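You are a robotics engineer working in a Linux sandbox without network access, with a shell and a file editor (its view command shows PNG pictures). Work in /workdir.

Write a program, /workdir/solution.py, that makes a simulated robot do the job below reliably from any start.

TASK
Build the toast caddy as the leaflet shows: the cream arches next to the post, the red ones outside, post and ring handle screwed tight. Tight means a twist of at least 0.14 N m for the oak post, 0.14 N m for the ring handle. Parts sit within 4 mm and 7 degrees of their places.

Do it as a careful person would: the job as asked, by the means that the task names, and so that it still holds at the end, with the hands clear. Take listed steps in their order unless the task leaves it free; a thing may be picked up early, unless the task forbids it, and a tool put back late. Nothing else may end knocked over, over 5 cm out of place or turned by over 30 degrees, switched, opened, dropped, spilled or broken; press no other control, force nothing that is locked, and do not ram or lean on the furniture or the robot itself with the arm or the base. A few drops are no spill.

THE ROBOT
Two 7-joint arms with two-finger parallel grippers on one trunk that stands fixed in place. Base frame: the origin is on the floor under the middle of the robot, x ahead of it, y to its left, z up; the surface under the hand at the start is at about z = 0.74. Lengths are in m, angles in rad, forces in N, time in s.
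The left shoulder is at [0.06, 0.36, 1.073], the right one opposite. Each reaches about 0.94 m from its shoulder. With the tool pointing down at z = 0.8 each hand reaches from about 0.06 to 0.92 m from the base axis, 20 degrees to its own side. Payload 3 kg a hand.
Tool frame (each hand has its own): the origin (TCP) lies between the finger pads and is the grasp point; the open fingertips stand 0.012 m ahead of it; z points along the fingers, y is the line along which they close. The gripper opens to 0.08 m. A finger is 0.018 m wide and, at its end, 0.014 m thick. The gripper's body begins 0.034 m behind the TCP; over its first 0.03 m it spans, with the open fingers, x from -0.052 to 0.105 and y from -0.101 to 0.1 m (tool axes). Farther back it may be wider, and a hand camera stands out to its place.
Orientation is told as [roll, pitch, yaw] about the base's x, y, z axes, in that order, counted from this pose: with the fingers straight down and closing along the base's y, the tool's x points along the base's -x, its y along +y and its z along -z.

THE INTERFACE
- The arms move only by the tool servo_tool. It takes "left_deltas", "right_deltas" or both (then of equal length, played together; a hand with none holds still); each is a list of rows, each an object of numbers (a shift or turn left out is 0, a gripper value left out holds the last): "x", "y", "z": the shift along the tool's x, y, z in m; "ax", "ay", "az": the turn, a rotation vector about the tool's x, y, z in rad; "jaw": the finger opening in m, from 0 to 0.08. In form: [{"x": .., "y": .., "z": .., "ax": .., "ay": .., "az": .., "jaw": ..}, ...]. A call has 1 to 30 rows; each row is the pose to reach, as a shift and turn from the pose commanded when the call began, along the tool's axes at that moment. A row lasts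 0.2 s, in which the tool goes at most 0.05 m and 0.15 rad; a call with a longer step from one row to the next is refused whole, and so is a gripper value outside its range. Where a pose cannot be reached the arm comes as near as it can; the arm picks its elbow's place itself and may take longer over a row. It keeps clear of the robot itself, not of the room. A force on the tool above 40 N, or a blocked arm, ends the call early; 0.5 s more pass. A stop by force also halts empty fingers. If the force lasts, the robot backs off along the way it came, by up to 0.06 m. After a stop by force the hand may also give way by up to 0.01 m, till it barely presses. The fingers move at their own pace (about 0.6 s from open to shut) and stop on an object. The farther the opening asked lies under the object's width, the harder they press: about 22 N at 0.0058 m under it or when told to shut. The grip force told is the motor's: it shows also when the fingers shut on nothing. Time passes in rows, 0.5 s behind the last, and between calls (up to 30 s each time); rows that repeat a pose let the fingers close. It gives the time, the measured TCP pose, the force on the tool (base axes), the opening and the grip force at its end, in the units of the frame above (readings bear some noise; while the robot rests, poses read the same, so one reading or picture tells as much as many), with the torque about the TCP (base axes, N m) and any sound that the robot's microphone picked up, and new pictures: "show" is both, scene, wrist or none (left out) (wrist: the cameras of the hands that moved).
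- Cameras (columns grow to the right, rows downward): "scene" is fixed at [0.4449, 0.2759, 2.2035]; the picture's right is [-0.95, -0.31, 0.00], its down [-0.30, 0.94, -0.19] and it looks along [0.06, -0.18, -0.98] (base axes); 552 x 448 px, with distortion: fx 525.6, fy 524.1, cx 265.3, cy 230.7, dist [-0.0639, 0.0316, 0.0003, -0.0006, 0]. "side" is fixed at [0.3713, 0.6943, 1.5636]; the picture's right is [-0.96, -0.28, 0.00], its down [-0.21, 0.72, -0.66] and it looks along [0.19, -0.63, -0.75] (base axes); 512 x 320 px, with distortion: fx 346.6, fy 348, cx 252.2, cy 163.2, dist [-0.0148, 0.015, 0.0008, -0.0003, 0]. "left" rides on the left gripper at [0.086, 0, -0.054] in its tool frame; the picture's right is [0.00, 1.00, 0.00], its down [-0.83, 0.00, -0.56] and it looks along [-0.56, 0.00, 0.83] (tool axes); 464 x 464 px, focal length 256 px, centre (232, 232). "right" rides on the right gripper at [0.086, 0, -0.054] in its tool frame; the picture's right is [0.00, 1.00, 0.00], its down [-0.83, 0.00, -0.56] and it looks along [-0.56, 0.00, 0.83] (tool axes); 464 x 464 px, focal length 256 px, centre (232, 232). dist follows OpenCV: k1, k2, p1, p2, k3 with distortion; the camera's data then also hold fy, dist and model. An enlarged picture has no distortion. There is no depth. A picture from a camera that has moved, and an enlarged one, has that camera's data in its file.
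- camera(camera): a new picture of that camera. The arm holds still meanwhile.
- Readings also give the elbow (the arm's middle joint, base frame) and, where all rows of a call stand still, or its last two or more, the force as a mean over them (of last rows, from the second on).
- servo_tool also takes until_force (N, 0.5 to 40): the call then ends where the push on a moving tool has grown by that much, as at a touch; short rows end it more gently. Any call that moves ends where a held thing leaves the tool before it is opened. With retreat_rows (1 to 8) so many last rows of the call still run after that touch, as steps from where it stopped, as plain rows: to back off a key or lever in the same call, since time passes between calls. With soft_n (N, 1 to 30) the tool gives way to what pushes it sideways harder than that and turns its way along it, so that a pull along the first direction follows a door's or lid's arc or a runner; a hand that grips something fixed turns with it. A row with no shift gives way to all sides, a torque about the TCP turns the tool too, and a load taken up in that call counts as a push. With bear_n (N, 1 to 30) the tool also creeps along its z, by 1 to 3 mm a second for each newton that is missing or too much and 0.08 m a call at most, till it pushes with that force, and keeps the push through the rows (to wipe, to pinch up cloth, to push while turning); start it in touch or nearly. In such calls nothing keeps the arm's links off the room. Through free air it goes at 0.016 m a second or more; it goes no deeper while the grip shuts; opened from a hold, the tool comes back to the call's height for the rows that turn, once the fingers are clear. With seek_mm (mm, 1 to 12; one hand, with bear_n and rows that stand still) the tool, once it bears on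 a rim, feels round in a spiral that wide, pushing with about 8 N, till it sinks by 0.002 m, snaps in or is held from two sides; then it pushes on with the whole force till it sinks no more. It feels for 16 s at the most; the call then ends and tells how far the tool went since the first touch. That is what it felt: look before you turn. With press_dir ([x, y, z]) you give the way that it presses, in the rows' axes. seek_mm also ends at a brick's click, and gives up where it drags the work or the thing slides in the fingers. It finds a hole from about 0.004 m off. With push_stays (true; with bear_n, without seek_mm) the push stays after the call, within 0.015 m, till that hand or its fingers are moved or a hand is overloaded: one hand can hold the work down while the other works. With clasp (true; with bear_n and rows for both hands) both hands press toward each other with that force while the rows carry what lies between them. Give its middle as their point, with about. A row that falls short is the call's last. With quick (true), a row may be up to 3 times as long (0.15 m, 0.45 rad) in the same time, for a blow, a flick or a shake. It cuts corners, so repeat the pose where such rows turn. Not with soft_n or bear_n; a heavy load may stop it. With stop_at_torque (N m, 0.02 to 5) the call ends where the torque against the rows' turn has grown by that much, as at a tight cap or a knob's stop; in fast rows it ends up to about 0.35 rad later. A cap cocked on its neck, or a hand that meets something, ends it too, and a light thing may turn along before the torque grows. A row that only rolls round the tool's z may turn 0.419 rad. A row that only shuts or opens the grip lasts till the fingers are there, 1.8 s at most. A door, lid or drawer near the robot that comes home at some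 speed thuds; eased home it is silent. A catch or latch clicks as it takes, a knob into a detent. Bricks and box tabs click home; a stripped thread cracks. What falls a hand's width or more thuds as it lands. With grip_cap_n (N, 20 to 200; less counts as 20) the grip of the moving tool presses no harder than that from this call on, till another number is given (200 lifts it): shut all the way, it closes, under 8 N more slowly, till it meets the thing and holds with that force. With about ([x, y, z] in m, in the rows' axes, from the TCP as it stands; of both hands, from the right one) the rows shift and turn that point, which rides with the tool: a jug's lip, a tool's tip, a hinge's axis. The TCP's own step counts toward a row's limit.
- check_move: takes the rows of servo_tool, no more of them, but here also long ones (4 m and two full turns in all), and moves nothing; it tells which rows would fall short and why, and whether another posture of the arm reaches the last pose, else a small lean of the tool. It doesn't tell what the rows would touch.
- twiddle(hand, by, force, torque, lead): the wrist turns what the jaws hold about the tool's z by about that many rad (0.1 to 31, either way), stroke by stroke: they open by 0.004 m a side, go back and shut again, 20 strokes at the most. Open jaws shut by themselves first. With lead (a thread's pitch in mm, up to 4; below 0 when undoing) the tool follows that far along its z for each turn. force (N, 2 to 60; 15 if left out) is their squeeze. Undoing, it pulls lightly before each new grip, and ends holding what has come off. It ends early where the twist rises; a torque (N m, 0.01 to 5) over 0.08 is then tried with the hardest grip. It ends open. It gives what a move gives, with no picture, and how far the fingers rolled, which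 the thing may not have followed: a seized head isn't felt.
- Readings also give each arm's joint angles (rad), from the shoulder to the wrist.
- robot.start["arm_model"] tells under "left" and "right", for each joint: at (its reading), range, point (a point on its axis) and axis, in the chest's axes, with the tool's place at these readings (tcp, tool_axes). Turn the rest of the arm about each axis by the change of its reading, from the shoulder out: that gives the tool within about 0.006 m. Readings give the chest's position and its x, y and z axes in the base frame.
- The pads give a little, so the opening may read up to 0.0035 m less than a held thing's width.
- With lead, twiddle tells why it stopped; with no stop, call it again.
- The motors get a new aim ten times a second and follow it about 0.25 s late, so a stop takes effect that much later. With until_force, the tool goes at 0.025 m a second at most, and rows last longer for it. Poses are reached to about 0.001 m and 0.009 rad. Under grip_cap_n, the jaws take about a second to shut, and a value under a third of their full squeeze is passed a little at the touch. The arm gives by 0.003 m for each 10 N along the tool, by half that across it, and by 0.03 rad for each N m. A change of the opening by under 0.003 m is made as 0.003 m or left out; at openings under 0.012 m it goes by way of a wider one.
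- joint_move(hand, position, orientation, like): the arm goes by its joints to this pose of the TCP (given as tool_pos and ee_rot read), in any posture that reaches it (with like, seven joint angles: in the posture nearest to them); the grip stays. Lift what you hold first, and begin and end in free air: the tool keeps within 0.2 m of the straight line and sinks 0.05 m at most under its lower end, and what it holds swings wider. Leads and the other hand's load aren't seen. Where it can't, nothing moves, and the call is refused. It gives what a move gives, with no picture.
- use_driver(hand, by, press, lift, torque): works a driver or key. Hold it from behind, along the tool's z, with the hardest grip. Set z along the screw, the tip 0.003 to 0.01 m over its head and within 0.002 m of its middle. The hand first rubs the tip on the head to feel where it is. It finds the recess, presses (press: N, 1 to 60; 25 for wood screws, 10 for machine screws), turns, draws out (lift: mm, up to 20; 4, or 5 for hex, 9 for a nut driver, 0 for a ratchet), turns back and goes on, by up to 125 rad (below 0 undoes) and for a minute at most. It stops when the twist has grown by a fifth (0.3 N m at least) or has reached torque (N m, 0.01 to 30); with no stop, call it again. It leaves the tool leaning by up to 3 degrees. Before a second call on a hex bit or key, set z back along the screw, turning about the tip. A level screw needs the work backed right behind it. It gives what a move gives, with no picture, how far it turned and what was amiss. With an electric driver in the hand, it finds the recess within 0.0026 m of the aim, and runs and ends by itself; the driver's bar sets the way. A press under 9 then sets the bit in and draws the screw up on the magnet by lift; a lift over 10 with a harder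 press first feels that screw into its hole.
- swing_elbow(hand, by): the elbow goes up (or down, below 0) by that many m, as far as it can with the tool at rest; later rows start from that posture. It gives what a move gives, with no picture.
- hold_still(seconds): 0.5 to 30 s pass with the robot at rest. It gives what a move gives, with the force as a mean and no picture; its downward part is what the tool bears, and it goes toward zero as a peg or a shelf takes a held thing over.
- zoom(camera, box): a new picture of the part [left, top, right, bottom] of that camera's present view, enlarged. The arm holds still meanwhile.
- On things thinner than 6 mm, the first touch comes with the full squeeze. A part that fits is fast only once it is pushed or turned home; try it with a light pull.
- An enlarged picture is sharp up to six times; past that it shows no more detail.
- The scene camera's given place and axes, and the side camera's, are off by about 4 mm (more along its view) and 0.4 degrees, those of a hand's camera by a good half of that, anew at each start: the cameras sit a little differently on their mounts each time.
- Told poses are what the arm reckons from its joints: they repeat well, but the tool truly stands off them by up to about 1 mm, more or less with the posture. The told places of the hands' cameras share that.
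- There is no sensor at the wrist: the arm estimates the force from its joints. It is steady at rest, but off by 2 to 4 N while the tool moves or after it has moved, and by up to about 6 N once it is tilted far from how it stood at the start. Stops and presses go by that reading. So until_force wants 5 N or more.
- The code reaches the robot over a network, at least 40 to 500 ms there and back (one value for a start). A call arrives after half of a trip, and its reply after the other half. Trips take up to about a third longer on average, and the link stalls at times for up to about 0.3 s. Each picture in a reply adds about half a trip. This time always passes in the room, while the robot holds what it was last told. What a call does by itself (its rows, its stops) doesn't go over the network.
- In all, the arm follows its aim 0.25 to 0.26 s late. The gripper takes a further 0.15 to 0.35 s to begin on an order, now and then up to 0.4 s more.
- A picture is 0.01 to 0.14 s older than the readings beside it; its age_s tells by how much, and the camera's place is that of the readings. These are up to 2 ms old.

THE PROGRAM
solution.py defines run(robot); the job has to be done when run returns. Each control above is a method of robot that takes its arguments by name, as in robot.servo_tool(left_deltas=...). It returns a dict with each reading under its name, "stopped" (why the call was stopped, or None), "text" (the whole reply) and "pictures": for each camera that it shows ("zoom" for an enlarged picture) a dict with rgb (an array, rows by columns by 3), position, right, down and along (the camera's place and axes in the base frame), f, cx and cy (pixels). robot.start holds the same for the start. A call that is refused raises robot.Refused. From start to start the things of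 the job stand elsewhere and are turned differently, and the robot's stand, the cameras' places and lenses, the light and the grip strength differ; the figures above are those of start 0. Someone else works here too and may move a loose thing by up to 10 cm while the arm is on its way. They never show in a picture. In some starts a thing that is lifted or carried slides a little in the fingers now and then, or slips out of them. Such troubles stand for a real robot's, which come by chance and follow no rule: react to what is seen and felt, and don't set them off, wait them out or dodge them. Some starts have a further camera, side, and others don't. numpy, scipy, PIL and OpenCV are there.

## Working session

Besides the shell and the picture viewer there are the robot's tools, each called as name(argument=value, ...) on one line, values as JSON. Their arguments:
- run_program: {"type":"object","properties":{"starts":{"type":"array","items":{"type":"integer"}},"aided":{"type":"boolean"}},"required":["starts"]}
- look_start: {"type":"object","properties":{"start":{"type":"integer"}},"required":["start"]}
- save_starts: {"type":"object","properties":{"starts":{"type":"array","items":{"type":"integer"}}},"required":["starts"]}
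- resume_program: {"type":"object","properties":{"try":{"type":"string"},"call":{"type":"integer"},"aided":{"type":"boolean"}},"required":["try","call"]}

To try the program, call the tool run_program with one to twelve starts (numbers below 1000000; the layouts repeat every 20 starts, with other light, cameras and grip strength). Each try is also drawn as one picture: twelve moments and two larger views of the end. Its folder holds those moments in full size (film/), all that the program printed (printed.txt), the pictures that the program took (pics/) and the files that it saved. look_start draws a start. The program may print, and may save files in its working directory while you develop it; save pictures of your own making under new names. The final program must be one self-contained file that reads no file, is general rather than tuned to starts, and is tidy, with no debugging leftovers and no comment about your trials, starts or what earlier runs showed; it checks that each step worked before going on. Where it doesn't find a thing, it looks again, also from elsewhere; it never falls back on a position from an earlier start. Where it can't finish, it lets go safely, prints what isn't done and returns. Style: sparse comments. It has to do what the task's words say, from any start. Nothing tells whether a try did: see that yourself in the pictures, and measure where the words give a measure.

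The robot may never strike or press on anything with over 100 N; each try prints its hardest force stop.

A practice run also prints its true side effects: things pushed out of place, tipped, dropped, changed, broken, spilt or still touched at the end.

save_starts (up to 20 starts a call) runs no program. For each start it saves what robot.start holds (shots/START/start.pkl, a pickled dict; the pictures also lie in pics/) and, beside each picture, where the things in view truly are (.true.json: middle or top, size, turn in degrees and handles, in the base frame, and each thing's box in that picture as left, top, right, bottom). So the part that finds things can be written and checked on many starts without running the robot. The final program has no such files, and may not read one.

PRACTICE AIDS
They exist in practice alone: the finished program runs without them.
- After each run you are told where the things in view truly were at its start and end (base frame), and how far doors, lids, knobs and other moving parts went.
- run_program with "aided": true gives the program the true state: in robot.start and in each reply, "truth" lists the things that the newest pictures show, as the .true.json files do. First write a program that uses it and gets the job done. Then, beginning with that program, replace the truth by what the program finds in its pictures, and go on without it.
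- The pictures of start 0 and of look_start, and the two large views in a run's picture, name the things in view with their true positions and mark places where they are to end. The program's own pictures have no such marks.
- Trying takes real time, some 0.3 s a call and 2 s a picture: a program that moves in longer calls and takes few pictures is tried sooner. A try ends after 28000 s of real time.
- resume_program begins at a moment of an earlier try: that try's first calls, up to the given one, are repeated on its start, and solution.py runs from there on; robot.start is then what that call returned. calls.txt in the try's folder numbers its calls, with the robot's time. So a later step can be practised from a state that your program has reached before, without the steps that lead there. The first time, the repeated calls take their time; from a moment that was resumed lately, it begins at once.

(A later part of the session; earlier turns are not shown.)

```bash
cd /workdir/dev; cat p3.py; cat p4.py
```

```text
# ---------------------------------------------------------------- grasps and clearance

# A grasp is a tool pose in the part's frame. One without a cost only picks up: the other hand must take over.
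Grasp = namedtuple("Grasp", "pose width opening cost")
Plan = namedtuple("Plan", "score grasp pick fits")


def grasps(point, along, closing, width, opening, costs=(None, None)):
    """A grasp, both ways round."""
    along, closing = np.array(along, float), np.array(closing, float)
    return [Grasp(pose(point, np.c_[np.cross(c, along), c, along]), width, opening, cost)
            for c, cost in zip((closing, -closing), costs)]


def leaning(angle):
    return np.array([np.sin(angle), 0, np.cos(angle)])


def arch_grasps(height):
    def rim(angle):
        t = np.arctan2(0.059 * np.sin(angle), 0.047 * np.cos(angle))
        return np.array([0.059 * np.sin(t), 0, height - 0.047 + 0.047 * np.cos(t)])
    found = []
    for lean, cost in ((0, 0.1), (0.3, 0.1), (0.45, 0), (0.6, 0.1)):
        found += grasps(rim(lean) + 0.002 * leaning(lean), -leaning(lean), (0, 1, 0), 0.005, 0.018, (cost, cost + 0.25))
    for angle in (-1.5, -1, 0, 1, 1.5):
        found += grasps(rim(angle) - 0.007 * leaning(angle) + [0, -0.0105, 0], (0, 1, 0), leaning(angle), 0.014, 0.028)
    return found


def pot_grasps():
    found = grasps((0, 0, 0.034), (0, 0, -1), (0, 1, 0), 0.052, 0.07, (0,))
    found += grasps((0, 0, 0.038), (0, 0, -1), (0, 1, 0), 0.052, 0.062, (0.2,))
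    found += grasps((0, 0, 0.034), -leaning(0.35), (0, 1, 0), 0.052, 0.066, (0.5, 0.5))
    found += grasps((0, 0, 0.004), (0, 0, 1), (0, 1, 0), 0.052, 0.07, (None,))
    return found + grasps((0.002, 0, 0.009), (1, 0, 0), (0, 1, 0), 0.052, 0.07)


def tray_grasps():
    found = []
    for x, lean, cost in ((0, 0, 0), (0.015, 0, 0.1), (0.015, 0.3, 0.25), (-0.015, 0.3, 0.3)):
        found += grasps((x, 0, 0.017 + 0.005 * lean), -leaning(lean), (0, 1, 0), 0.046, 0.06, (cost, cost))
    return found + grasps((0.022, 0, 0.002), (0, 0, 1), (0, 1, 0), 0.046, 0.06)


GRASPS = {
    TALL: arch_grasps(0.095), LOW: arch_grasps(0.074), BUTTER: pot_grasps(), JAM: pot_grasps(), TRAY: tray_grasps(),
    POST: grasps((0, 0, 0.102), (0, 0, -1), (0, 1, 0), 0.025, 0.045, (0,))
    + grasps((-0.003, 0, 0.05), (1, 0, 0), (0, 1, 0), 0.025, 0.045),
    RING: grasps((0, 0, 0.04), (0, 0, -1), (1, 0, 0), 0.052, 0.072, (0,))
    + grasps((0, -0.003, 0.007), (0, 1, 0), (1, 0, 0), 0.025, 0.042)}

# How high over its place a part first meets something, and how high at most it may be let go.
ENTRY = {TALL: (0.018, 0.011), LOW: (0.018, 0.011), TRAY: (0.013, 0.002), BUTTER: (0.008, 0.003), JAM: (0.008, 0.003),
         POST: (0.012, 0.006), RING: (0.012, 0.006)}
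RACK = [box((s * 0.039, s * 0.065), (-0.025, 0.025), (0, 0.018)) for s in (1, -1)]
CLOUDS = {"base": cloud(BASE_PIECES, 0.005), "rack": cloud(RACK, 0.004), "leaflet": cloud(LEAFLET, 0.012, 30000)}


def hand_pieces(width):
    return finger_pieces(width) + PALM


def distance(points, pieces):
    """From the nearest point to the pieces' bounding boxes; below zero inside."""
    low, high = np.array([p.min(0) for p in pieces]), np.array([p.max(0) for p in pieces])
    points = points[np.all((points > low.min(0) - 0.03) & (points < high.max(0) + 0.03), axis=1)]
    d = np.maximum(low - points[:, None], points[:, None] - high)
    return np.min(np.linalg.norm(np.maximum(d, 0), axis=2) + np.minimum(d.max(2), 0), initial=0.03)


def clearance(points, T, width):
    """Room round the fingers, and round the rest of the hand."""
    local = apply(inv(T), points)
    fingers = [box((-0.009, 0.009), (s * width / 2, s * (width / 2 + thick)), z) for s in (1, -1)
               for thick, z in ((0.014, (0.012, -0.009)), (0.018, (-0.009, -0.015)), (0.025, (-0.015, -0.036)))]
    tips, body = (apply(T, np.concatenate(pieces))[:, 2].min() - TABLE for pieces in (fingers, PALM))
    return min(distance(local, fingers), tips + 0.004), min(distance(local, PALM), body - 0.012)


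def rating(arm, points, poses, width):
    """How good it is to have the hand at these poses; None if they are blocked or out of reach."""
    if poses[0][2, 2] > -0.55:
        return None
    fingers, body = np.min([clearance(points, T, width) for T in poses], axis=0)
    if fingers < -0.003 or body < 0.001:
        return None
    margin = arm.solve(poses[0])[1]
    if margin < -0.3:
        return None
    return min(fingers, 0.005) * 150 + min(body, 0.016) * 70 + min(margin, 0.4) * 2 - 0.3 * poses[0][2, 2]


def apart(a, b):
    """Room between two sets of spheres."""
    return (np.linalg.norm(a[0][:, None] - b[0], axis=2) - a[1][:, None] - b[1]).min()


def raised(T, z):
    return shift(z=max(0, z - T[2, 3])) @ T


class Part:
    def __init__(self, kind, T):
        self.kind, self.T = kind, T

    @property
    def centre(self):
        return apply(self.T, self.kind.centre)


# ---------------------------------------------------------------- the job

NEEDED = {TALL: 4, LOW: 4, JAM: 1, BUTTER: 1, TRAY: 2, RING: 1, POST: 1}
POST_PLACE = shift(z=SEAT)
DISC = [cylinder(0.016, DECK, SEAT), cylinder(0.004, SEAT, RAIL)]
HOVER = 0.026


class Job:
    def __init__(self, robot):
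        self.robot, self.state = robot, robot.start
        self.arms = [Arm(self, "left"), Arm(self, "right")]
        self.base = self.leaflet = None
        self.loose, self.fitted, self.racks = [], [], []
        self.rng = np.random.default_rng(0)

    def call(self, name, **arguments):
        reply = getattr(self.robot, name)(**arguments)
        if "clock" in reply:
            self.state = reply
        return reply

    def other(self, arm):
        return self.arms[arm is self.arms[0]]

    # ---- what stands where

    def parts(self, without=None):
        return [p for p in self.loose if p is not without] + [Part(kind, self.base @ place) for kind, place in self.fitted]

    def points(self, without=None):
        clouds = [apply(p.T, p.kind.cloud) for p in self.parts(without)] + [apply(T, CLOUDS["rack"]) for T in self.racks]
        clouds += [apply(T, CLOUDS[name]) for name, T in (("base", self.base), ("leaflet", self.leaflet)) if T is not None]
        return np.concatenate(clouds + [np.zeros((1, 3))])

    def pieces(self, around, without=None):
        return [piece for p in self.parts(without) if np.linalg.norm(p.centre - around) < 0.25 for piece in moved(p.kind.pieces, p.T)]

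    # ---- moving

    def route(self, arm, goal):
        """Up, across at the lowest clear height, and down."""
        start, points = arm.tool, self.points(arm.load)
        for height in np.arange(0.84, 1.2, 0.02):
            ends = [raised(start, height), raised(goal, height)]
            poses = [T for T in arm.path(ends, 0.6) if T[2, 3] > height - 1e-4]
            rooms = [min(clearance(points, T, 0.08)) for T in poses]
            if arm.load:
                rooms += [distance(apply(inv(T @ arm.grip), points), [arm.load.kind.cloud]) for T in poses]
            if min(rooms) > 0.022:
                break
        return [T for T, end in zip(ends, (start, goal)) if T[2, 3] > end[2, 3] + 1e-4] + [goal]

    def travel(self, arm, goal, jaw=None):
        arm.go(*self.route(arm, goal), jaw=jaw)
        off, askew = gap(arm.tool, goal)
        if off > 0.006 or askew > 0.05:
            note("short", arm.name, off, askew, goal[:3, 3], arm.joints, arm.solve(goal), self.state["stopped"])  #D
            raise Trouble(f"the {arm.name} hand did not get where it should")

    def park(self, arm):
        if gap(arm.tool, arm.home)[0] > 0.02:
            arm.go(*self.route(arm, arm.home))

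    # ---- looking

    def look(self, arm, around=None, radius=0.0):
        if around is None:
            view = View(self.call("camera", camera=arm.name)["pictures"][arm.name], arm)
        else:
            sight = Sight(arm.tool @ LENS)
            half = int(np.clip(radius / sight.scale(around), 40, 232))
            u, v = (int(c) for c in np.clip(sight.project(around), half, 464 - half))
            reply = self.call("zoom", camera=arm.name, box=[u - half, v - half, u + half, v + half])
            view = View(reply["pictures"]["zoom"], arm)
        other = self.other(arm)
        view.cover(moved(hand_pieces(other.width), other.tool))
        return view

    def vantage(self, arm, part, T, tool):
        """Bring a hand's camera to see a part at pose T from aside, while a hand works on it from the tool pose."""
        other, centre = self.other(arm), apply(T, part.kind.centre)
        points, theirs = self.points(part), other.spheres(other.tool, other.joints)
        blocking = self.pieces(centre, part) + moved(hand_pieces(other.width), other.tool)
        body, first = apply(T, part.kind.cloud[::7]), unit(centre - (tool @ LENS)[:3, 3])
        options = []
        for yaw in np.linspace(-np.pi, np.pi, 16, endpoint=False):
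            for far, pitch in ((0.28, 0.0), (0.33, -0.25), (0.4, -0.1)):
                P = looking_at(centre, far, yaw, pitch)
                q, margin = arm.solve(P)
                room = apart(arm.spheres(P, q), theirs)
                if margin < 0.05 or room < 0.03 or min(clearance(points, P, 0.08)) < 0.025:
                    continue
                sight = Sight(P @ LENS, 300, (116, 116), (232, 232))
                sight.cover(blocking)
                ray = sight.lens[:3, 2]
                worth = sight.shows(body).mean() * (0.3 + min(abs(ray @ tool[:3, 1]), 0.55))
                worth *= min(np.linalg.norm(np.cross(ray, first)), 0.6) / 0.6
                ease = 0.3 * min(margin, 0.4) + min(room, 0.08) - 0.03 * np.abs(q - arm.joints).max() - 0.5 * far
                options.append((worth + ease + self.rng.normal(0, 0.02), P))
        for _, P in sorted(options, key=lambda item: -item[0])[:6]:
            if arm.reaches(*self.route(arm, P)):
                return arm.go(*self.route(arm, P), jaw=0.08)
        raise Trouble(f"no place from which to see the {part.kind.name}")

    def overview(self, vary):
        views = []
        for arm in self.arms:
            for x, y, pitch in ((0.38, 0.40, 0.05), (0.62, 0.40, 0.3), (0.52, 0.12, 0.3)):
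                dx, dy, yaw = vary * self.rng.uniform(-1, 1, 3) * [0.06, 0.08, 0.8]
                arm.go(*self.route(arm, tool_down((x + dx, y * arm.side + dy, 1.08), yaw, pitch)), jaw=0.08)
                views.append(self.look(arm))
            self.park(arm)
        return views

    def find_base(self, views):
        """Of the two alike ways round, keep the one that was in use."""
        T, share = find_base(views)
        note("find base", share)  #D
        if share < 0.35:
            return False
        self.base = T @ rz(np.pi) if self.base is not None and T[:3, 0] @ self.base[:3, 0] < 0 else T
        return True

    def prepare(self):
        for attempt in range(4):
            views = self.overview(attempt > 0)
            for arm in self.arms:
                wood = np.concatenate([v.tint[v.mask("wood") * v.free > 0.5] for v in views if v.arm is arm])
                arm.cast = np.median(wood, axis=0) - WOOD if len(wood) else arm.cast
            if self.find_base(views[2::3]):
                break
        else:
            raise Trouble("the base was not found")
        self.leaflet = find_leaflet(views)
        for arm in self.arms:
            shots = []
            for yaw, pitch, far in ((0.9, -0.1, 0.29), (0, 0.3, 0.3), (-1.3, 0, 0.28), (-2.6, 0.1, 0.3)):
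                arm.go(*self.route(arm, looking_at(self.base[:3, 3], far, yaw * arm.side, pitch)))
                shots.append(self.look(arm, self.base[:3, 3], 0.19))
            self.base, used = calibrate(shots, self.base)
            note("calibrated", used, arm.mount * 1e3, arm.cast)  #D
            if used < 2:
                raise Trouble(f"the {arm.name} camera does not show the base")
            self.park(arm)
        for view in views:
            view.lens = nudged(view.told, np.zeros(3), view.arm.mount)
        self.take_stock(views)
        self.racks = [p.T for p in self.loose if p.kind in (TALL, LOW) and p.T[2, 2] > 0.9]

    def take_stock(self, views):
        self.loose = []
        for view in views:
            view.hide(moved(DISC, self.base) + self.pieces(self.base[:3, 3]))
            view.hide([] if self.leaflet is None else moved(LEAFLET, self.leaflet))
        for kind, count in NEEDED.items():
            count -= sum(k is kind for k, _ in self.fitted)
            found = find(views, kind, kind.rests, count) if count else []
            note("stock", kind.name, *((round(m, 2), apply(T, kind.centre) * 1e3, round(T[2, 2], 2)) for m, T in found))  #D
            for mark, T in found:
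                if mark > 0.8 * kind.sure:
                    self.loose.append(Part(kind, T))
                    for view in views:
                        view.hide(moved(kind.pieces, T), 0.004)

    def survey(self):
        views = self.overview(True)
        for view in views:
            view.cover(self.pieces(self.base[:3, 3]))
        self.follow_base(views[2::3])
        self.take_stock(views)

    def follow_base(self, views):
        T, share = fit_base(views, self.base, reaches=(0.007, 0.004, 0.002, 0.0012))
        note("base", (T[:3, 3] - self.base[:3, 3]) * 1e3, np.degrees(yaw_of(inv(self.base) @ T)), share)  #D
        if share > 0.5:
            self.base = pose([*T[:2, 3], self.base[2, 3]]) @ rz(yaw_of(T))
        elif not self.find_base(views):
            raise Trouble("the base is out of sight")

    # ---- choosing grasps

    def fittings(self, arm, part, grip, width, place):
        """Rated ways to set the part at its place, best first."""
        points, found = self.points(part), []
        for spin in part.kind.spins:
            T = shift(z=ENTRY[part.kind][1] - 0.002) @ self.base @ place @ spin @ inv(grip)
            score = rating(arm, points, [T, shift(z=0.03) @ T], width + 0.003)
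            if score is not None:
                found.append((score, place @ spin))
        return sorted(found, key=lambda item: -item[0])

    def plans(self, arm, part, place):
        """Ways to pick the part up, best first; those that need no hand-over count for more."""
        points, found = self.points(part), []
        for grasp in GRASPS[part.kind]:
            picks = [(rating(arm, points, [part.T @ G, part.T @ G @ shift(z=-0.04)], grasp.opening), G)
                     for G in (spin @ grasp.pose for spin in part.kind.spins)]
            picks = [(score, G) for score, G in picks if score is not None]
            fits = self.fittings(arm, part, inv(grasp.pose), grasp.width, place) if picks and grasp.cost is not None else []
            for score, G in picks:
                if fits:
                    found.append(Plan(min(score, fits[0][0]) + 0.3 * (score + fits[0][0]) - grasp.cost, grasp, G, True))
                else:
                    found.append(Plan(score - 4, grasp, G, False))
        return sorted(found, key=lambda plan: -plan.score - self.rng.normal(0, 0.02))

    def choose(self, kind, place):
        options = [(plan, arm, part) for part in self.loose if part.kind is kind for arm in self.arms
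                   if part.centre[1] * arm.side > -0.15 for plan in self.plans(arm, part, place)[:6]]
        goal = (self.base @ place)[:3, 3]
        options.sort(key=lambda o: np.linalg.norm(goal - o[1].points[0]) - o[0].score)
        for plan, arm, part in options[:12]:
            self.park(self.other(arm))
            T = part.T @ plan.pick
            if not plan.fits and not self.exchanges(arm, part, inv(plan.pick), plan.grasp.width, place):
                continue
            if arm.reaches(*self.route(arm, T @ shift(z=-0.04)), T):
                note("chose", arm.name, kind.name, part.centre * 1e3, plan.score, plan.fits, T[:3, 2], T[:3, 0])  #D
                return plan, arm, part
        raise Trouble(f"no {kind.name} in sight that can be picked up")

    def exchanges(self, giver, part, grip, width, place):
        """Ways for the other hand to take a held part over: its grasp, and where the giver holds out the part."""
        taker, found = self.other(giver), []
        hand = apply(inv(grip), cloud(hand_pieces(width + 0.012), 0.006, 300))
        for grasp in GRASPS[part.kind]:
            if grasp.cost is None or not self.fittings(taker, part, inv(grasp.pose), grasp.width, place):
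                continue
            for G in (spin @ grasp.pose for spin in part.kind.spins):
                room = min(distance(apply(inv(G @ shift(z=-back)), hand), hand_pieces(grasp.opening)) for back in (0, 0.02, 0.04))
                if room > 0.004:
                    found += [(score + 40 * room - grasp.cost, grasp, G, T) for score, T in self.meetings(giver, grip @ G)]
        return sorted(found, key=lambda item: -item[0])

    def meetings(self, giver, relative):
        """Rated poses for the giver at which the taker can stand at the relative pose."""
        taker, z = self.other(giver), relative[:3, 2]
        between, across = unit(UP + z + [1e-3, 0, 0]), unit(UP - z)
        across = unit(across - between * (across @ between))
        own = pose(R=np.c_[np.cross(across, between), across, between])
        for yaw in (-0.5, 0, 0.5):
            for roll in (-0.25, 0, 0.25):
                T = tool_down((0.45, 0, 1.03), yaw + np.pi * (giver.side > 0)) @ rx(roll) @ inv(own)
                margin = min(giver.solve(T)[1], taker.solve(T @ relative)[1])
                if margin > 0:
                    yield min(margin, 0.5) - 0.2 * (T @ relative)[2, 2], T

    # ---- picking up

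    def take(self, arm, part, grasp, G, spread):
        """Find the part from two sides and close the fingers on it."""
        kind = part.kind
        self.vantage(arm, part, part.T, part.T @ G @ shift(z=-0.04))
        views = []
        for step in range(2):
            views.append(self.look(arm, part.centre, kind.radius + 0.035))
            views[-1].cover(self.pieces(part.centre, part))
            mark, T = track(views, kind, part.T, spread)
            if step:
                mark = min(mark, 1.5 * track(views[1:], kind, T, 0.1 * spread)[0])
            note("see", mark, (apply(T, kind.centre) - part.centre) * 1e3, np.degrees(gap(T, part.T)[1]), shot=(views, kind, T))  #D
            if mark < kind.sure:
                raise Trouble(f"the {kind.name} is not where it was")
            part.T = T @ rz(-yaw_of(inv(part.T) @ T)) if len(kind.spins) > 2 else T
            if not step:
                self.approach(arm, part.T @ G @ shift(z=-0.04), grasp.opening)
        goal = part.T @ G
        arm.go(goal @ shift(z=-0.03), goal, until_force=7)
        if gap(arm.tool, goal)[0] > 0.005:
            arm.go(arm.tool @ shift(z=-0.04), speed=0.4)
            raise Trouble(f"the fingers met something on the way to the {kind.name}")
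        width = arm.jaw(0)
        note("grip", width, gap(arm.tool, goal)[0] * 1e3, self.state["stopped"])  #D
        if not -0.0045 < width - grasp.width < 0.002 or width < 0.002:
            arm.jaw(grasp.opening)
            arm.go(arm.tool @ shift(z=-0.04), speed=0.4)
            raise Trouble(f"the fingers did not close on the {kind.name}")
        grip = inv(G) @ inv(goal) @ goal
        offset = (inv(arm.tool) @ goal)[:3, 3] * [1, 0, 1]
        arm.load, arm.grasp, arm.grip = part, grasp, pose(offset) @ grip

    def approach(self, arm, goal, opening):
        giver = self.other(arm)
        if not giver.load:
            return self.travel(arm, goal, opening)
        arm.go(goal @ shift(z=-0.08), goal, jaw=opening)

    def pick(self, kind, place):
        plan, arm, part = self.choose(kind, place)
        self.take(arm, part, plan.grasp, plan.pick, slack(kind, part.T))
        arm.go(shift(z=0.025) @ arm.tool, speed=0.25)
        return arm

    def hand_over(self, giver, place):
        taker, part = self.other(giver), giver.load
        self.park(taker)
        for _, grasp, G, T in self.exchanges(giver, part, giver.grip, giver.grasp.width, place)[:10]:
            if giver.reaches(*self.route(giver, T)):
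                break
        else:
            raise Trouble(f"no way to pass the {part.kind.name} to the other hand")
        self.travel(giver, T)
        part.T = giver.tool @ giver.grip
        self.take(taker, part, grasp, G, np.r_[[0.004] * 3, [0.08] * 3])
        giver.load = None
        giver.jaw(giver.width + 0.016)
        giver.go(giver.tool @ shift(z=-0.03), speed=0.3)
        giver.go(giver.tool @ shift(z=-0.08))
        self.park(giver)
        return taker

    # ---- fitting

    def sights(self, arm, part, place):
        """Both cameras' views of a place, brought to agree on the base (for the ring: on the post)."""
        goal, ring = self.base @ place, part.kind is RING
        around = apply(goal, [0, 0, 0.02 if ring else 0.03])
        post = self.base @ POST_PLACE
        views = [self.look(a, around, 0.055 if ring else 0.1) for a in (arm, self.other(arm))]
        for view in views:
            clear = view.depth
            view.cover(moved(part.kind.pieces, part.T))
            if ring:
                was, (T, share) = post, fit_thing([view], POST, post, (0.003, 0.003, 0.001, 0.003, 0.003, 0.001))
            else:
                view.cover(self.pieces(around, part))
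                was, (T, share) = self.base, fit_base([view], self.base, (0.003, 0.003, 0.001, 0.002, 0.002, 0.01))
            note("   anchor", (T[:3, 3] - was[:3, 3]) * 1e3, share, shot=([view], POST if ring else None, T))  #D
            if share < 0.3:
                raise Trouble(f"the place for the {part.kind.name} does not show")
            if view.arm is arm:
                self.base, post = T @ inv(was) @ self.base, T
            else:
                view.lens = was @ inv(T) @ view.lens
            view.depth = clear
            view.cover(self.pieces(around, part))
        return views

    def measure(self, arm, place):
        """Find how the part lies in the fingers; it can slide and turn only between the pads."""
        part = arm.load
        part.T = arm.tool @ arm.grip
        views = self.sights(arm, part, place)
        for view in views if part.kind is POST else ():
            view.hide(moved(DISC, self.base), 0.003)
        closing = np.abs(arm.grip[1, :3]) > 0.7
        spread = np.r_[np.where(closing, 0.001, 0.004), np.where(closing, 0.02 if part.kind is POST else 0.07, 0.008)]
        mark, T = track(views, part.kind, part.T, spread, inv(arm.grip)[:3, 3])
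        note("held", mark, "slid", *offsets(inv(part.T) @ T), "at", *offsets(inv(self.base @ place) @ T), shot=(views, part.kind, T))  #D
        if mark < 0.7 * part.kind.sure:
            raise Trouble(f"the {part.kind.name} does not show in the fingers")
        part.T, arm.grip = T, inv(arm.tool) @ T

    def insert(self, arm, place):
        part = arm.load
        entry, enough = ENTRY[part.kind]

        def over(height):
            return self.base @ place @ shift(z=height) @ inv(arm.grip)

        route = self.route(arm, over(entry + HOVER))
        arm.go(*(route[:-1] or route))
        view = self.look(arm)
        view.cover(self.pieces(self.base[:3, 3], part) + moved(part.kind.pieces, arm.tool @ arm.grip))
        self.follow_base([view])
        arm.go(over(entry + HOVER), speed=0.6)
        self.vantage(self.other(arm), part, arm.tool @ arm.grip, arm.tool)
        for attempt in range(6):
            self.measure(arm, place)
            arm.go(over(entry + 0.012), over(entry + 0.003), speed=0.3)
            aside = shift(*self.rng.normal(0, 0.0003 * attempt, 2))
            points = self.points(part)
            depth = next((h for h in (-0.002, 0.003, 0.006) if clearance(points, over(h), arm.width + 0.003)[0] > 0), enough - 0.003)
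            arm.play([aside @ over(entry + 0.002)] * 2 + [aside @ over(h) for h in np.linspace(entry, depth, 9)], until_force=6)
            height = (inv(self.base @ place) @ arm.tool @ arm.grip)[2, 3]
            note("lowered", depth * 1e3, *offsets(inv(self.base @ place) @ arm.tool @ arm.grip), bool(self.state["stopped"]))  #D
            if height < enough:
                return
            arm.go(shift(z=entry + HOVER - height) @ arm.tool, speed=0.3)
        raise Trouble(f"the {part.kind.name} does not go in")

    def let_go(self, arm):
        part, width = arm.load, arm.width
        part.T, arm.load = arm.tool @ arm.grip, None
        points = self.points(part)
        arm.jaw(width + next((more for more in (0.016, 0.008) if clearance(points, arm.tool, width + more)[0] > 0.002), 0.0035))
        arm.go(arm.tool @ shift(z=-0.02), speed=0.25)
        arm.go(arm.tool @ shift(z=-0.025), jaw=0.08 if part.kind is RING else None)

    def check(self, arm, part, place):
        part.T = self.base @ place
        views = self.sights(arm, part, place)
        mark, part.T = track(views, part.kind, self.base @ place, np.r_[0.002, 0.002, 0.004, 0.04, 0.04, 0.02])
        goal = self.base @ place
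        off = np.linalg.norm(part.centre - apply(goal, part.kind.centre))
        note("check", mark, *offsets(inv(goal) @ part.T), shot=(views, part.kind, part.T))  #D
        if mark < 0.7 * part.kind.sure or off > 0.003 or gap(goal, part.T)[1] > 0.09:
            raise Trouble(f"the {part.kind.name} does not sit in its place")

    def fit(self, kind, place):
        arm = next((a for a in self.arms if a.load), None) or self.pick(kind, place)
        part = arm.load
        fits = self.fittings(arm, part, arm.grip, arm.width, place) if arm.grasp.cost is not None else []
        if not fits:
            arm = self.hand_over(arm, place)
            fits = self.fittings(arm, part, arm.grip, arm.width, place)
        self.park(self.other(arm))
        for _, spun in fits[:6]:
            if arm.reaches(*self.route(arm, self.base @ spun @ inv(arm.grip))):
                break
        else:
            raise Trouble(f"the place for the {kind.name} is out of reach")
        self.insert(arm, spun)
        if kind in (POST, RING):
            spun = self.screw(arm, spun)
        self.let_go(arm)
        self.check(arm, part, spun)
        self.loose.remove(part)
        self.fitted.append((kind, spun))

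    def steps(self):
        """The leaflet's steps; of two ends of the base, the one that is harder to reach comes first."""
        ends = {s: apply(self.base, [s * POT_X, 0, 0]) for s in (1, -1)}
        far = max(ends, key=lambda s: min(np.linalg.norm(ends[s] - arm.points[0]) for arm in self.arms))
        left = max(ends, key=lambda s: ends[s][1])
        steps = [(POST, POST_PLACE)] + [(TRAY, shift(s * TRAY_X, 0, DECK)) for s in (far, -far)]
        for kind, slots in ((TALL, SLOTS[:2]), (LOW, SLOTS[2:])):
            steps += [(kind, shift(s * x, 0, DECK) @ rz(np.pi / 2)) for s in (far, -far) for x in slots]
        steps += [(BUTTER, shift(left * POT_X, 0, DECK)), (JAM, shift(-left * POT_X, 0, DECK))]
        return steps + [(RING, shift(z=SEAT + 0.112))]

    def build(self):
        self.prepare()
        for kind, place in self.steps():
            if skip(self, kind):  #D
                continue  #D
            for attempt in range(6):
                try:
                    self.fit(kind, place)
                    break
                except Trouble as trouble:
                    print(f"{trouble}; looking again")
                    if not any(arm.load for arm in self.arms):
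                        self.survey()
            else:
                raise Trouble(f"the {kind.name} could not be fitted")

    def screw(self, arm, place):
        return screw_test(self, arm, place)


def run(robot):
    job = Job(robot)
    try:
        job.build()
        print("The toast caddy is built.")
    except Trouble as trouble:
        print(f"Not done: {trouble}")
    finally:  #D
        dump()  #D
    for arm in job.arms:
        job.park(arm)
```

```bash
cd /workdir/dev; cat dbg.py e6.py sk.py mont.py data.py truth.py off.py t_find.py
```

```text
import pickle, time
np.set_printoptions(suppress=True, linewidth=200, precision=1)
SHOTS, LOG, JOB = [], [], []
SKIP = ()
_init = Job.__init__
def _new(self, robot): _init(self, robot); JOB.append(self)
Job.__init__ = _new
_vinit = View.__init__
def _vnew(self, picture, arm): _vinit(self, picture, arm); self.raw = picture["rgb"]; self.n = len(SHOTS); SHOTS.append(dict({k: v for k, v in picture.items() if k != "rgb"}, png=cv2.imencode(".png", picture["rgb"])[1], hand=arm.name, tool=arm.tool, width=arm.width, mount=arm.mount, cast=arm.cast, tag="", truth=None))
View.__init__ = _vnew
def fmt(x):
    if isinstance(x, (float, np.floating)): return f"{x:.3g}" if abs(x) < 1 else f"{x:.1f}"
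    if isinstance(x, np.ndarray): return "[" + " ".join(f"{v:.2f}" if np.abs(x).max() <= 1 else f"{v:.1f}" for v in x.ravel()) + "]"
    if isinstance(x, tuple): return "(" + " ".join(map(fmt, x)) + ")"
    return str(x)[:140]
def offsets(D): return D[:3, 3] * 1e3, rotvec(D[:3, :3]) * 1e3
def note(*a, shot=None):
    tag = ""
    if shot:
        for v in shot[0]:
            im = v.raw.copy(); kind, T = shot[1:]
            P = BASE_POINTS[v.shows(apply(T, BASE_POINTS))] if kind is None else outline(v, kind, T)[0]
            for q in v.project(apply(T, P)) if len(P) else (): cv2.circle(im, tuple(int(c) for c in np.clip((q - .5) * 16, -1e5, 1e5)), 14, (255, 0, 255), -1, cv2.LINE_AA, 4)
            cv2.imwrite(f"o{len(LOG):03d}_{v.n}.jpg", im[..., ::-1]); tag += f" #{v.n}"
    LOG.append(f"{len(LOG)} t{JOB[0].state['clock']:.0f} " + " ".join(map(fmt, a)) + tag)
    open("log.txt", "w").write("\n".join(LOG) + "\n")
_print = print
def print(*a):
    note("PRINT", *a); _print(*a)
def dump(): pickle.dump(SHOTS, open("data.pkl", "wb"))
def skip(job, kind): return kind.name in SKIP
_call = Job.call
def _c(self, name, **k):
    r = _call(self, name, **k)
    odd = [l for l in r["text"].split("\n") if not l.startswith(("left_", "right_", "chest", "clock", "truth", "left joints", "right joints")) and "as much as was asked" not in l]
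    if odd and name not in ("zoom", "camera"): note("REPLY", name, *odd)
    return r
Job.call = _c
def screw_test(job, arm, place):
    ring = arm.load.kind is RING; turned = 0; out = []; obs = job.other(arm); load = arm.load
    lo, hi = arm.limits[6]; seat = (job.base @ place)[:3, 3]
    az = np.pi / 2 * arm.side
    obs.go(*job.route(obs, looking_at(seat + [0, 0, .0], .36, az, -.55)))
    def snap(): v = job.look(obs, seat, .02); cv2.imwrite(f"g{int(ring)}_{int(turned*10):03d}.jpg", v.raw[..., ::-1])
    snap()
    part = arm.tool @ arm.grip; c = part[:3, 3] * [1, 1, 0]; z0 = part[2, 3]
    def about(T, a, dz=0): return pose(c + [0, 0, dz]) @ rz(-a) @ pose(-c) @ T
    variant = round(job.base[0, 3] * 100) % 2; note("variant", variant)
    def regrip(back):
        nonlocal c
        part = arm.tool @ arm.grip; arm.load = None; arm.jaw(arm.grasp.opening)
        G = pose(c + [0, 0, z0 - min(turned / 6283, .003)]) @ rz(yaw_of(part)) @ inv(nominal)
        arm.play([about(G, -a) for a in np.linspace(0, back, 25)]); w = arm.jaw(0); arm.grip = nominal; arm.load = load; c = arm.tool[:3, 3] * [1, 1, 0]
    nominal = inv(min((s @ arm.grasp.pose for s in load.kind.spins), key=lambda G: gap(G, inv(arm.grip))[1]))
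    if variant and not ring:
        arm.load = None; job.call("twiddle", hand=arm.name, by=16.5, force=30, lead=1.0); turned = 16.5; c = arm.tool[:3, 3] * [1, 1, 0]; regrip(hi - .4 - arm.joints[6]); snap()
    while turned < 21.5:
        room = min(arm.joints[6] - lo - .3, 21.51 - turned); T0 = arm.tool
        if turned < 16.49:
            room = min(room, 16.5 - turned)
            arm.play([about(T0, a, -a / 6283) for a in np.linspace(0, room, int(room / .135) + 2)[1:]]); turned += room
            note("stroke", turned, arm.tool[2, 3] * 1e3, arm.read("force"), arm.read("ft_torque")[2], arm.width); snap()
        else:
            while room > .1:
                arm.play([about(arm.tool, .1, -.0001 if arm.read("force")[2] < 4 else 0)] * 2); turned += .1; room -= .1
                out.append(f"{turned:.1f}:{arm.read('ft_torque')[2]:.2f}/{arm.read('force')[2]:.0f}")
                if len(out) % 10 == 0: note(*out[-10:], arm.width); snap()
            if turned > 21.35: break
        if arm.joints[6] < lo + .75: regrip(np.pi if ring else 4.4)
    job.follow_base([job.look(arm)])
    T = inv(job.base) @ arm.tool @ arm.grip; note("end", *offsets(T))
    job.vantage(job.other(arm), arm.load, arm.tool @ arm.grip, arm.tool)
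    return pose(place[:3, 3]) @ rz(yaw_of(T))
SKIP=("crumb tray","cream arch","red arch","butter pot","jam pot")
import sys
from PIL import Image, ImageDraw
def mont(out,files,cols=3,scale=1.0):
    ims=[Image.open(f).convert('RGB') for f in files]
    ims=[i.resize((int(i.width*scale),int(i.height*scale)),Image.LANCZOS) for i in ims]
    w=max(i.width for i in ims);h=max(i.height for i in ims)
    W=Image.new('RGB',(w*min(cols,len(ims)),h*((len(ims)+cols-1)//cols)))
    for k,i in enumerate(ims):
        ImageDraw.Draw(i).text((3,3),files[k].split('/')[-1][:-4],fill=(255,0,255))
        W.paste(i,(w*(k%cols),h*(k//cols)))
    W.save(out)
if __name__=='__main__': mont(sys.argv[1],sys.argv[4:],int(sys.argv[2]),float(sys.argv[3]))
import pickle,glob,cv2,numpy as np
def load(f):
    d=pickle.load(open(f,'rb'))
    for p in d: p['rgb']=cv2.imdecode(p.pop('png'),1)
    return d
def runs(pat): 
    return {int(f.split('start')[1].split('/')[0]):f for f in sorted(glob.glob(f'/workdir/runs/{pat}/data.pkl'))}
import json,glob,pickle,numpy as np
def truth(s):
    out=[]
    for f in sorted(glob.glob(f'/workdir/shots/{s}/pics/*.true.json')):
        for t in json.load(open(f))['things']:
            if not any(o['name']==t['name'] and o['centre']==t['centre'] for o in out): out.append(t)
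    return out
if __name__=='__main__':
    for s in range(20):
        d=pickle.load(open(f'/workdir/shots/{s}/start.pkl','rb'))
        print('==',s,list(d['pictures']),d['left_tool_pos'],d['right_tool_pos'],d['chest position'], d['pictures']['scene']['position'])
        for t in sorted(truth(s),key=lambda t:(t['name'],t['centre'][1])):
            if 'arch' in t['name'] and s>2: continue
            print('  ',t['name'][:12],t['centre'],t['size'] if s<2 or 'base' in t['name'] else '',t['yaw'],t['tilt'],t['foot_top_z'],{k:v for k,v in t.items() if k not in('name','centre','size','yaw','tilt','foot_top_z','box')} or '')
import sys,time; sys.path.insert(0,'/workdir/dev')
import os
for f in ('p1','p2','p3','p4','p5'):
    if os.path.exists(f'/workdir/dev/{f}.py'): exec(compile(open(f'/workdir/dev/{f}.py').read(),f,'exec'))
from data import load,runs
np.set_printoptions(suppress=True,linewidth=170,precision=2)
class FA:
    def __init__(s,name): s.name=name; s.mount=np.zeros(6); s.cast=np.zeros(2)
def views_of(d):
    arms={h:FA(h) for h in('left','right')}; out=[]
    for p in d:
        a=arms[p['hand']]; a.tool=p['tool']; a.width=p['width']
        if 'mount' in p: a.mount=p['mount']; a.cast=p['cast']
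        v=View(p,a); v.tag=p['tag']; v.truth=p['truth']; v.p=p; out.append(v)
    return arms,out
def things(d):
    out=[]
    for p in d:
        for t in p['truth'] or []:
            if not any(o['name']==t['name'] and np.linalg.norm(np.subtract(o['centre'],t['centre']))<.01 for o in out): out.append(t)
    return out
def overlay(v,items,scale=1):
    im=cv2.resize(v.p['rgb'],None,fx=scale,fy=scale,interpolation=cv2.INTER_CUBIC)
    for kind,T in items:
        P=BASE_POINTS if kind is None else outline(v,kind,T)[0]
        if len(P):
            for q in v.project(apply(T,P)): cv2.circle(im,tuple(int(c) for c in np.clip((q*scale-.5)*16,-1e5,1e5)),12,(255,0,255),-1,cv2.LINE_AA,4)
    return im
def sheet(ims,cols,f='/workdir/dev/m.png'):
    ims=list(ims)
    while len(ims)%cols: ims.append(ims[0]*0)
    cv2.imwrite(f,np.vstack([np.hstack(ims[i:i+cols]) for i in range(0,len(ims),cols)])[...,::-1])
from off import *
import pickle
cal=pickle.load(open('cal005.pkl','rb'))
K={'tall arch':TALL,'low arch':LOW,'jam pot':JAM,'butter pot':BUTTER,'crumb tray':TRAY,'ring handle':RING,'oak post':POST}
ims=[]
for s,f in runs('005*').items():
    if len(sys.argv)>1 and str(s) not in sys.argv: continue
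    d=load(f); arms,vs=views_of(d); th=things(d); t0=time.time()
    for h in arms: arms[h].mount=cal[s,h]
    sv=[v for v in vs if v.tag=='survey']; items=[]
    tb=[t for t in th if 'base' in t['name']][0]; B=pose(np.array(tb['centre'])-[0,0,.015])@rz(np.radians(tb['yaw']))
    L=find_leaflet(sv); tl=[t for t in th if 'leaflet' in t['name']][0]
    print(s,'leaf',None if L is None else (np.round((apply(L,[.0965,0,0])-tl['centre'])[:2]*1e3),round(np.degrees(yaw_of(L))-tl['yaw']-90)),end=' | ')
    for v in sv:
        if L is not None: v.hide(LEAFLET,L)
        v.hide(BASE_PIECES,B)
    for n,k in K.items():
        tt=[t for t in th if t['name']==n]
        r=find(sv,k,k.rests[:1],len(tt)+1); out=[]
        for m,T in r:
            c=apply(T,k.centre); e=min((c-t['centre'] for t in tt),key=np.linalg.norm) if tt else c
            out.append(f'{m:.2f}:{np.linalg.norm(e)*1e3:.0f}')
        items+=[(k,T) for m,T in r[:len(tt)]]
        for m,T in r[:len(tt)]:
            if m>.3 and k not in (TALL,):
                for v in sv: v.hide(k.pieces,T,.004)
        print(n[:4],' '.join(out),end=' | ')
    print(f'({time.time()-t0:.1f}s)')
    ims+=[overlay(v,items) for v in sv]
sheet(ims[:8],4)
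```

```bash
cd /workdir/runs; ls 012_start0 012_start0/film | head -100; tail -32 012_start0/log.txt | cut -c1-260; tail -20 012_start0/calls.txt | cut -c1-200
```

```text
012_start0:
calls.txt
data.pkl
film
film.png
g0_000.jpg
g0_165.jpg
g0_175.jpg
g0_185.jpg
g0_195.jpg
g0_205.jpg
g0_215.jpg
g1_000.jpg
g1_027.jpg
g1_058.jpg
g1_089.jpg
g1_121.jpg
g1_152.jpg
g1_165.jpg
g1_175.jpg
g1_185.jpg
log.txt
o011_14.jpg
o012_14.jpg
o012_15.jpg
o018_18.jpg
o019_19.jpg
o020_18.jpg
o020_19.jpg
o031_28.jpg
o032_29.jpg
o033_28.jpg
o033_29.jpg
o035_30.jpg
o036_30.jpg
o036_31.jpg
o038_32.jpg
o039_32.jpg
o039_33.jpg
o042_35.jpg
o043_36.jpg
o044_35.jpg
o044_36.jpg
pics
printed.txt
solution.py

012_start0/film:
00_0s.png
01_17s.png
02_42s.png
03_72s.png
04_93s.png
05_182s.png
06_213s.png
07_266s.png
08_317s.png
09_375s.png
10_482s.png
11_554s.png
80 t472 stock butter pot (0.83 [717.0 438.8 769.7] 1.0)
81 t472 stock crumb tray (0.86 [635.9 -213.3 752.2] 0.98) (0.74 [685.9 172.5 752.9] -0.97)
82 t472 stock ring handle (0.1 [708.2 28.1 781.8] 0.99)
83 t472 stock oak post
84 t472 PRINT no ring handle in sight that can be picked up; looking again
85 t499 base [-0.15 -0.23 0.79] 0.0167 0.799
86 t499 stock cream arch (0.69 [537.4 333.0 794.6] 1.0) (0.65 [538.0 262.6 795.0] 1.0) (0.59 [517.6 -287.1 796.4] 1.0) (0.36 [681.0 -1057.9 787.5] 1.0)
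87 t499 stock red arch (0.78 [537.1 367.9 783.4] 1.0) (0.64 [537.2 298.3 783.5] 1.0) (0.63 [516.7 -251.2 785.2] 1.0) (0.43 [521.4 -356.1 786.9] 1.0)
88 t499 stock jam pot (0.84 [710.0 -363.3 769.4] 1.0)
89 t499 stock butter pot (0.91 [717.8 438.3 767.1] 1.0)
90 t499 stock crumb tray (0.9 [636.2 -213.8 752.8] 0.99) (0.58 [451.3 -916.6 748.1] 1.0)
91 t499 stock ring handle (0.07 [547.3 26.9 769.2] 0.97)
92 t499 stock oak post
93 t499 PRINT no ring handle in sight that can be picked up; looking again
94 t527 base [-0.14 0.13 -0.31] -0.0441 0.729
95 t527 stock cream arch (0.76 [537.3 332.9 795.4] 1.0) (0.71 [518.5 -321.3 796.7] 1.0) (0.66 [517.8 -286.2 796.5] 1.0) (0.63 [538.0 263.0 795.7] 1.0)
96 t527 stock red arch (0.8 [537.0 368.4 784.2] 1.0) (0.69 [519.9 -355.7 785.3] 1.0) (0.65 [516.1 -251.9 785.1] 1.0) (0.57 [536.1 298.3 784.7] 1.0)
97 t527 stock jam pot (0.8 [710.5 -362.9 769.0] 1.0)
98 t527 stock butter pot (0.77 [717.3 437.8 766.2] 1.0)
99 t527 stock crumb tray (0.8 [636.3 -210.7 759.9] -0.92) (0.79 [684.3 173.4 756.3] -0.99)
100 t527 stock ring handle (0.09 [683.7 55.9 767.0] 0.06)
101 t527 stock oak post
102 t527 PRINT no ring handle in sight that can be picked up; looking again
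103 t554 base [-0.59 0.39 0.62] 0.0771 0.709
104 t554 stock cream arch (0.84 [537.3 333.1 795.2] 1.0) (0.77 [518.1 -320.7 795.6] 1.0) (0.69 [537.8 262.6 795.4] 1.0) (0.58 [517.2 -285.5 795.9] 1.0)
105 t554 stock red arch (0.81 [537.9 369.4 781.1] 1.0) (0.72 [519.5 -356.3 783.2] 1.0) (0.65 [536.6 297.3 784.9] 1.0) (0.6 [516.1 -250.8 785.1] 1.0)
106 t554 stock jam pot (0.85 [710.8 -363.1 768.2] 1.0)
107 t554 stock butter pot (0.86 [716.5 439.3 768.3] 1.0)
108 t554 stock crumb tray (0.87 [637.5 -210.9 761.4] -0.94) (0.79 [685.3 172.7 756.2] -0.99)
109 t554 stock ring handle (0.13 [673.5 48.6 782.9] 0.98)
110 t554 stock oak post
111 t554 PRINT Not done: the ring handle could not be fitted
283 519.7 s camera
284 521.8 s servo_tool
285 521.9 s camera
286 524.0 s servo_tool
287 524.1 s camera
288 526.6 s servo_tool
289 537.6 s servo_tool
290 537.7 s camera
291 540.3 s servo_tool
292 540.4 s camera
293 542.5 s servo_tool
294 542.6 s camera
295 545.2 s servo_tool
296 546.2 s servo_tool
297 546.3 s camera
298 548.3 s servo_tool
299 548.4 s camera
300 550.9 s servo_tool
301 551.0 s camera
302 554.0 s servo_tool
```

```bash
cd /workdir/runs; sed -n 1,66p 012_start0/log.txt | cut -c1-330 | sed -n 11,66p; cd 012_start0; python ../../dev/mont.py /workdir/dev/m.png 5 0.6 g1_*.jpg
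```

```text
10 t53 chose left oak post [650.0 412.7 808.1] 4.8 True [0.03 0.01 -1.00] [0.09 -1.00 -0.01]
11 t69 see 0.243 [3.2 -1.0 -3.4] 0.672 #14
12 t72 see 0.285 [-4.8 -0.3 4.5] 0.769 #14 #15
13 t76 grip 0.0246 1.3 None
14 t79 base [0.00 0.00 0.00] 2.53e-15 0
15 t79 find base 0.0963
16 t79 PRINT the base is out of sight; looking again
17 t88 base [-0.22 0.11 -0.10] 0.168 0.836
18 t93    anchor [0.02 0.20 -0.11] 0.833 #18
19 t93    anchor [0.13 -0.42 0.31] 0.918 #19
20 t93 held 0.622 slid [0.4 1.8 1.5] [8.1 -5.2 -0.2] at [0.8 2.0 39.0] [7.0 -2.5 -8.2] #18 #19
21 t98 lowered -2.0 [-0.0 -0.1 4.1] [0.52 0.28 0.85] True
22 t99 variant 1
23 t162 REPLY twiddle fingers rolled: 16.493 strokes: 7
24 t180 16.6:-0.07/-1 16.7:0.04/3 16.8:0.15/2 16.9:0.04/3 17.0:0.04/2 17.1:-0.08/4 17.2:-0.14/3 17.3:0.08/4 17.4:-0.02/1 17.5:0.03/3 0.0243
25 t190 17.6:0.05/2 17.7:-0.05/2 17.8:0.03/3 17.9:-0.07/3 18.0:0.09/4 18.1:-0.09/6 18.2:0.02/4 18.3:0.01/4 18.4:0.19/3 18.5:0.21/4 0.024
26 t201 18.6:0.17/6 18.7:0.19/5 18.8:0.32/4 18.9:0.17/4 19.0:0.23/5 19.1:0.18/3 19.2:0.16/5 19.3:0.36/4 19.4:0.32/2 19.5:0.35/5 0.0246
27 t211 19.6:0.32/3 19.7:0.03/4 19.8:0.40/5 19.9:0.28/3 20.0:0.40/4 20.1:0.27/2 20.2:0.22/2 20.3:0.41/5 20.4:0.34/3 20.5:0.20/5 0.0246
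28 t221 20.6:0.26/3 20.7:0.19/4 20.8:0.14/3 20.9:0.27/4 21.0:0.38/4 21.1:0.31/4 21.2:0.18/3 21.3:0.08/5 21.4:0.29/6 21.5:0.28/2 0.0243
29 t221 base [-1.3 2.3 0.0] -4.4 0.791
30 t221 end [-0.3 0.4 17.4] [3.0 -1.4 1492.7]
31 t226    anchor [0.14 -0.11 -0.00] 0.863 #28
32 t226    anchor [0.35 0.12 0.27] 0.929 #29
33 t226 check 0.559 [-0.11 -0.11 0.30] [0.2 2.8 1.5] #28 #29
34 t234 chose right ring handle [664.6 -440.0 752.1] -1.5 False [-0.13 0.02 -0.99] [-0.01 -1.00 -0.02]
35 t238 see 0.898 [3.1 0.5 -4.3] 4.4 #30
36 t243 see 0.66 [-2.8 0.1 4.7] 3.5 #30 #31
37 t247 grip 0.0243 0.96 None
38 t255 see 0.724 [2.7 -1.0 -3.6] 4.4 #32
39 t258 see 0.592 [-2.6 1.7 3.9] 1.1 #32 #33
40 t262 grip 0.0489 0.805 None
41 t272 base [-0.19 0.32 0.14] -0.089 0.853
42 t278    anchor [0.3 -1.0 -1.3] 0.82 #35
43 t278    anchor [-1.8 2.1 -0.6] 0.891 #36
44 t278 held 0.83 slid [0.47 0.33 0.02] [-39.8 -8.7 4.1] at [1.0 -0.2 39.6] [-35.3 -5.2 6.6] #35 #36
45 t282 lowered -2.0 [0.4 -0.3 5.3] [-5.4 -2.2 -3.5] True
46 t284 variant 1
47 t289 stroke 2.7 914.3 [-1.1 0.5 1.3] -0.09 0.0489
48 t303 stroke 5.9 913.1 [-3.0 1.5 2.7] -0.02 0.0489
49 t317 stroke 9.0 912.1 [1.0 -0.8 -1.5] -0.14 0.0489
50 t331 stroke 12.1 911.3 [1.3 -4.6 0.8] 0.06 0.0489
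51 t345 stroke 15.3 911.0 [1.1 -2.6 -0.6] 0 0.0489
52 t356 stroke 16.5 910.6 [0.80 -1.00 -0.10] -0.18 0.0489
53 t366 16.6:0.04/0 16.7:-0.08/0 16.8:-0.06/-0 16.9:-0.09/-0 17.0:-0.02/1 17.1:0.06/3 17.2:0.07/1 17.3:-0.09/2 17.4:-0.01/2 17.5:-0.01/2 0.0489
54 t376 17.6:0.06/4 17.7:0.09/2 17.8:-0.03/2 17.9:-0.04/4 18.0:0.06/2 18.1:0.11/2 18.2:-0.09/4 18.3:0.17/3 18.4:0.07/4 18.5:0.00/2 0.0489
55 t392 REPLY servo_tool stopped in row 2 (left hand): the held thing left the tool; the commanded pose is now the measured one
56 t392 PRINT the ring handle slipped out of the fingers; looking again
57 t414 base [-5.3 5.4 0.2] 1.2 0.281
58 t414 find base 0.773
59 t414 stock cream arch (0.81 [538.2 262.9 795.0] 1.0) (0.78 [537.6 334.3 795.6] 1.0) (0.77 [518.1 -322.0 796.5] 1.0) (0.69 [516.8 -286.2 796.5] 1.0)
60 t414 stock red arch (0.82 [537.0 299.0 784.5] 1.0) (0.8 [536.7 369.9 783.7] 1.0) (0.59 [519.2 -357.2 785.5] 1.0) (0.54 [516.0 -251.7 784.9] 1.0)
61 t414 stock jam pot (0.8 [710.3 -362.4 769.6] 1.0)
62 t414 stock butter pot (0.92 [717.5 439.3 767.0] 1.0)
63 t414 stock crumb tray (0.94 [683.9 172.9 744.4] 1.0) (0.88 [636.5 -213.2 751.9] 0.99)
64 t414 stock ring handle (0.05 [730.0 62.9 774.3] 1.0)
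65 t414 stock oak post
```

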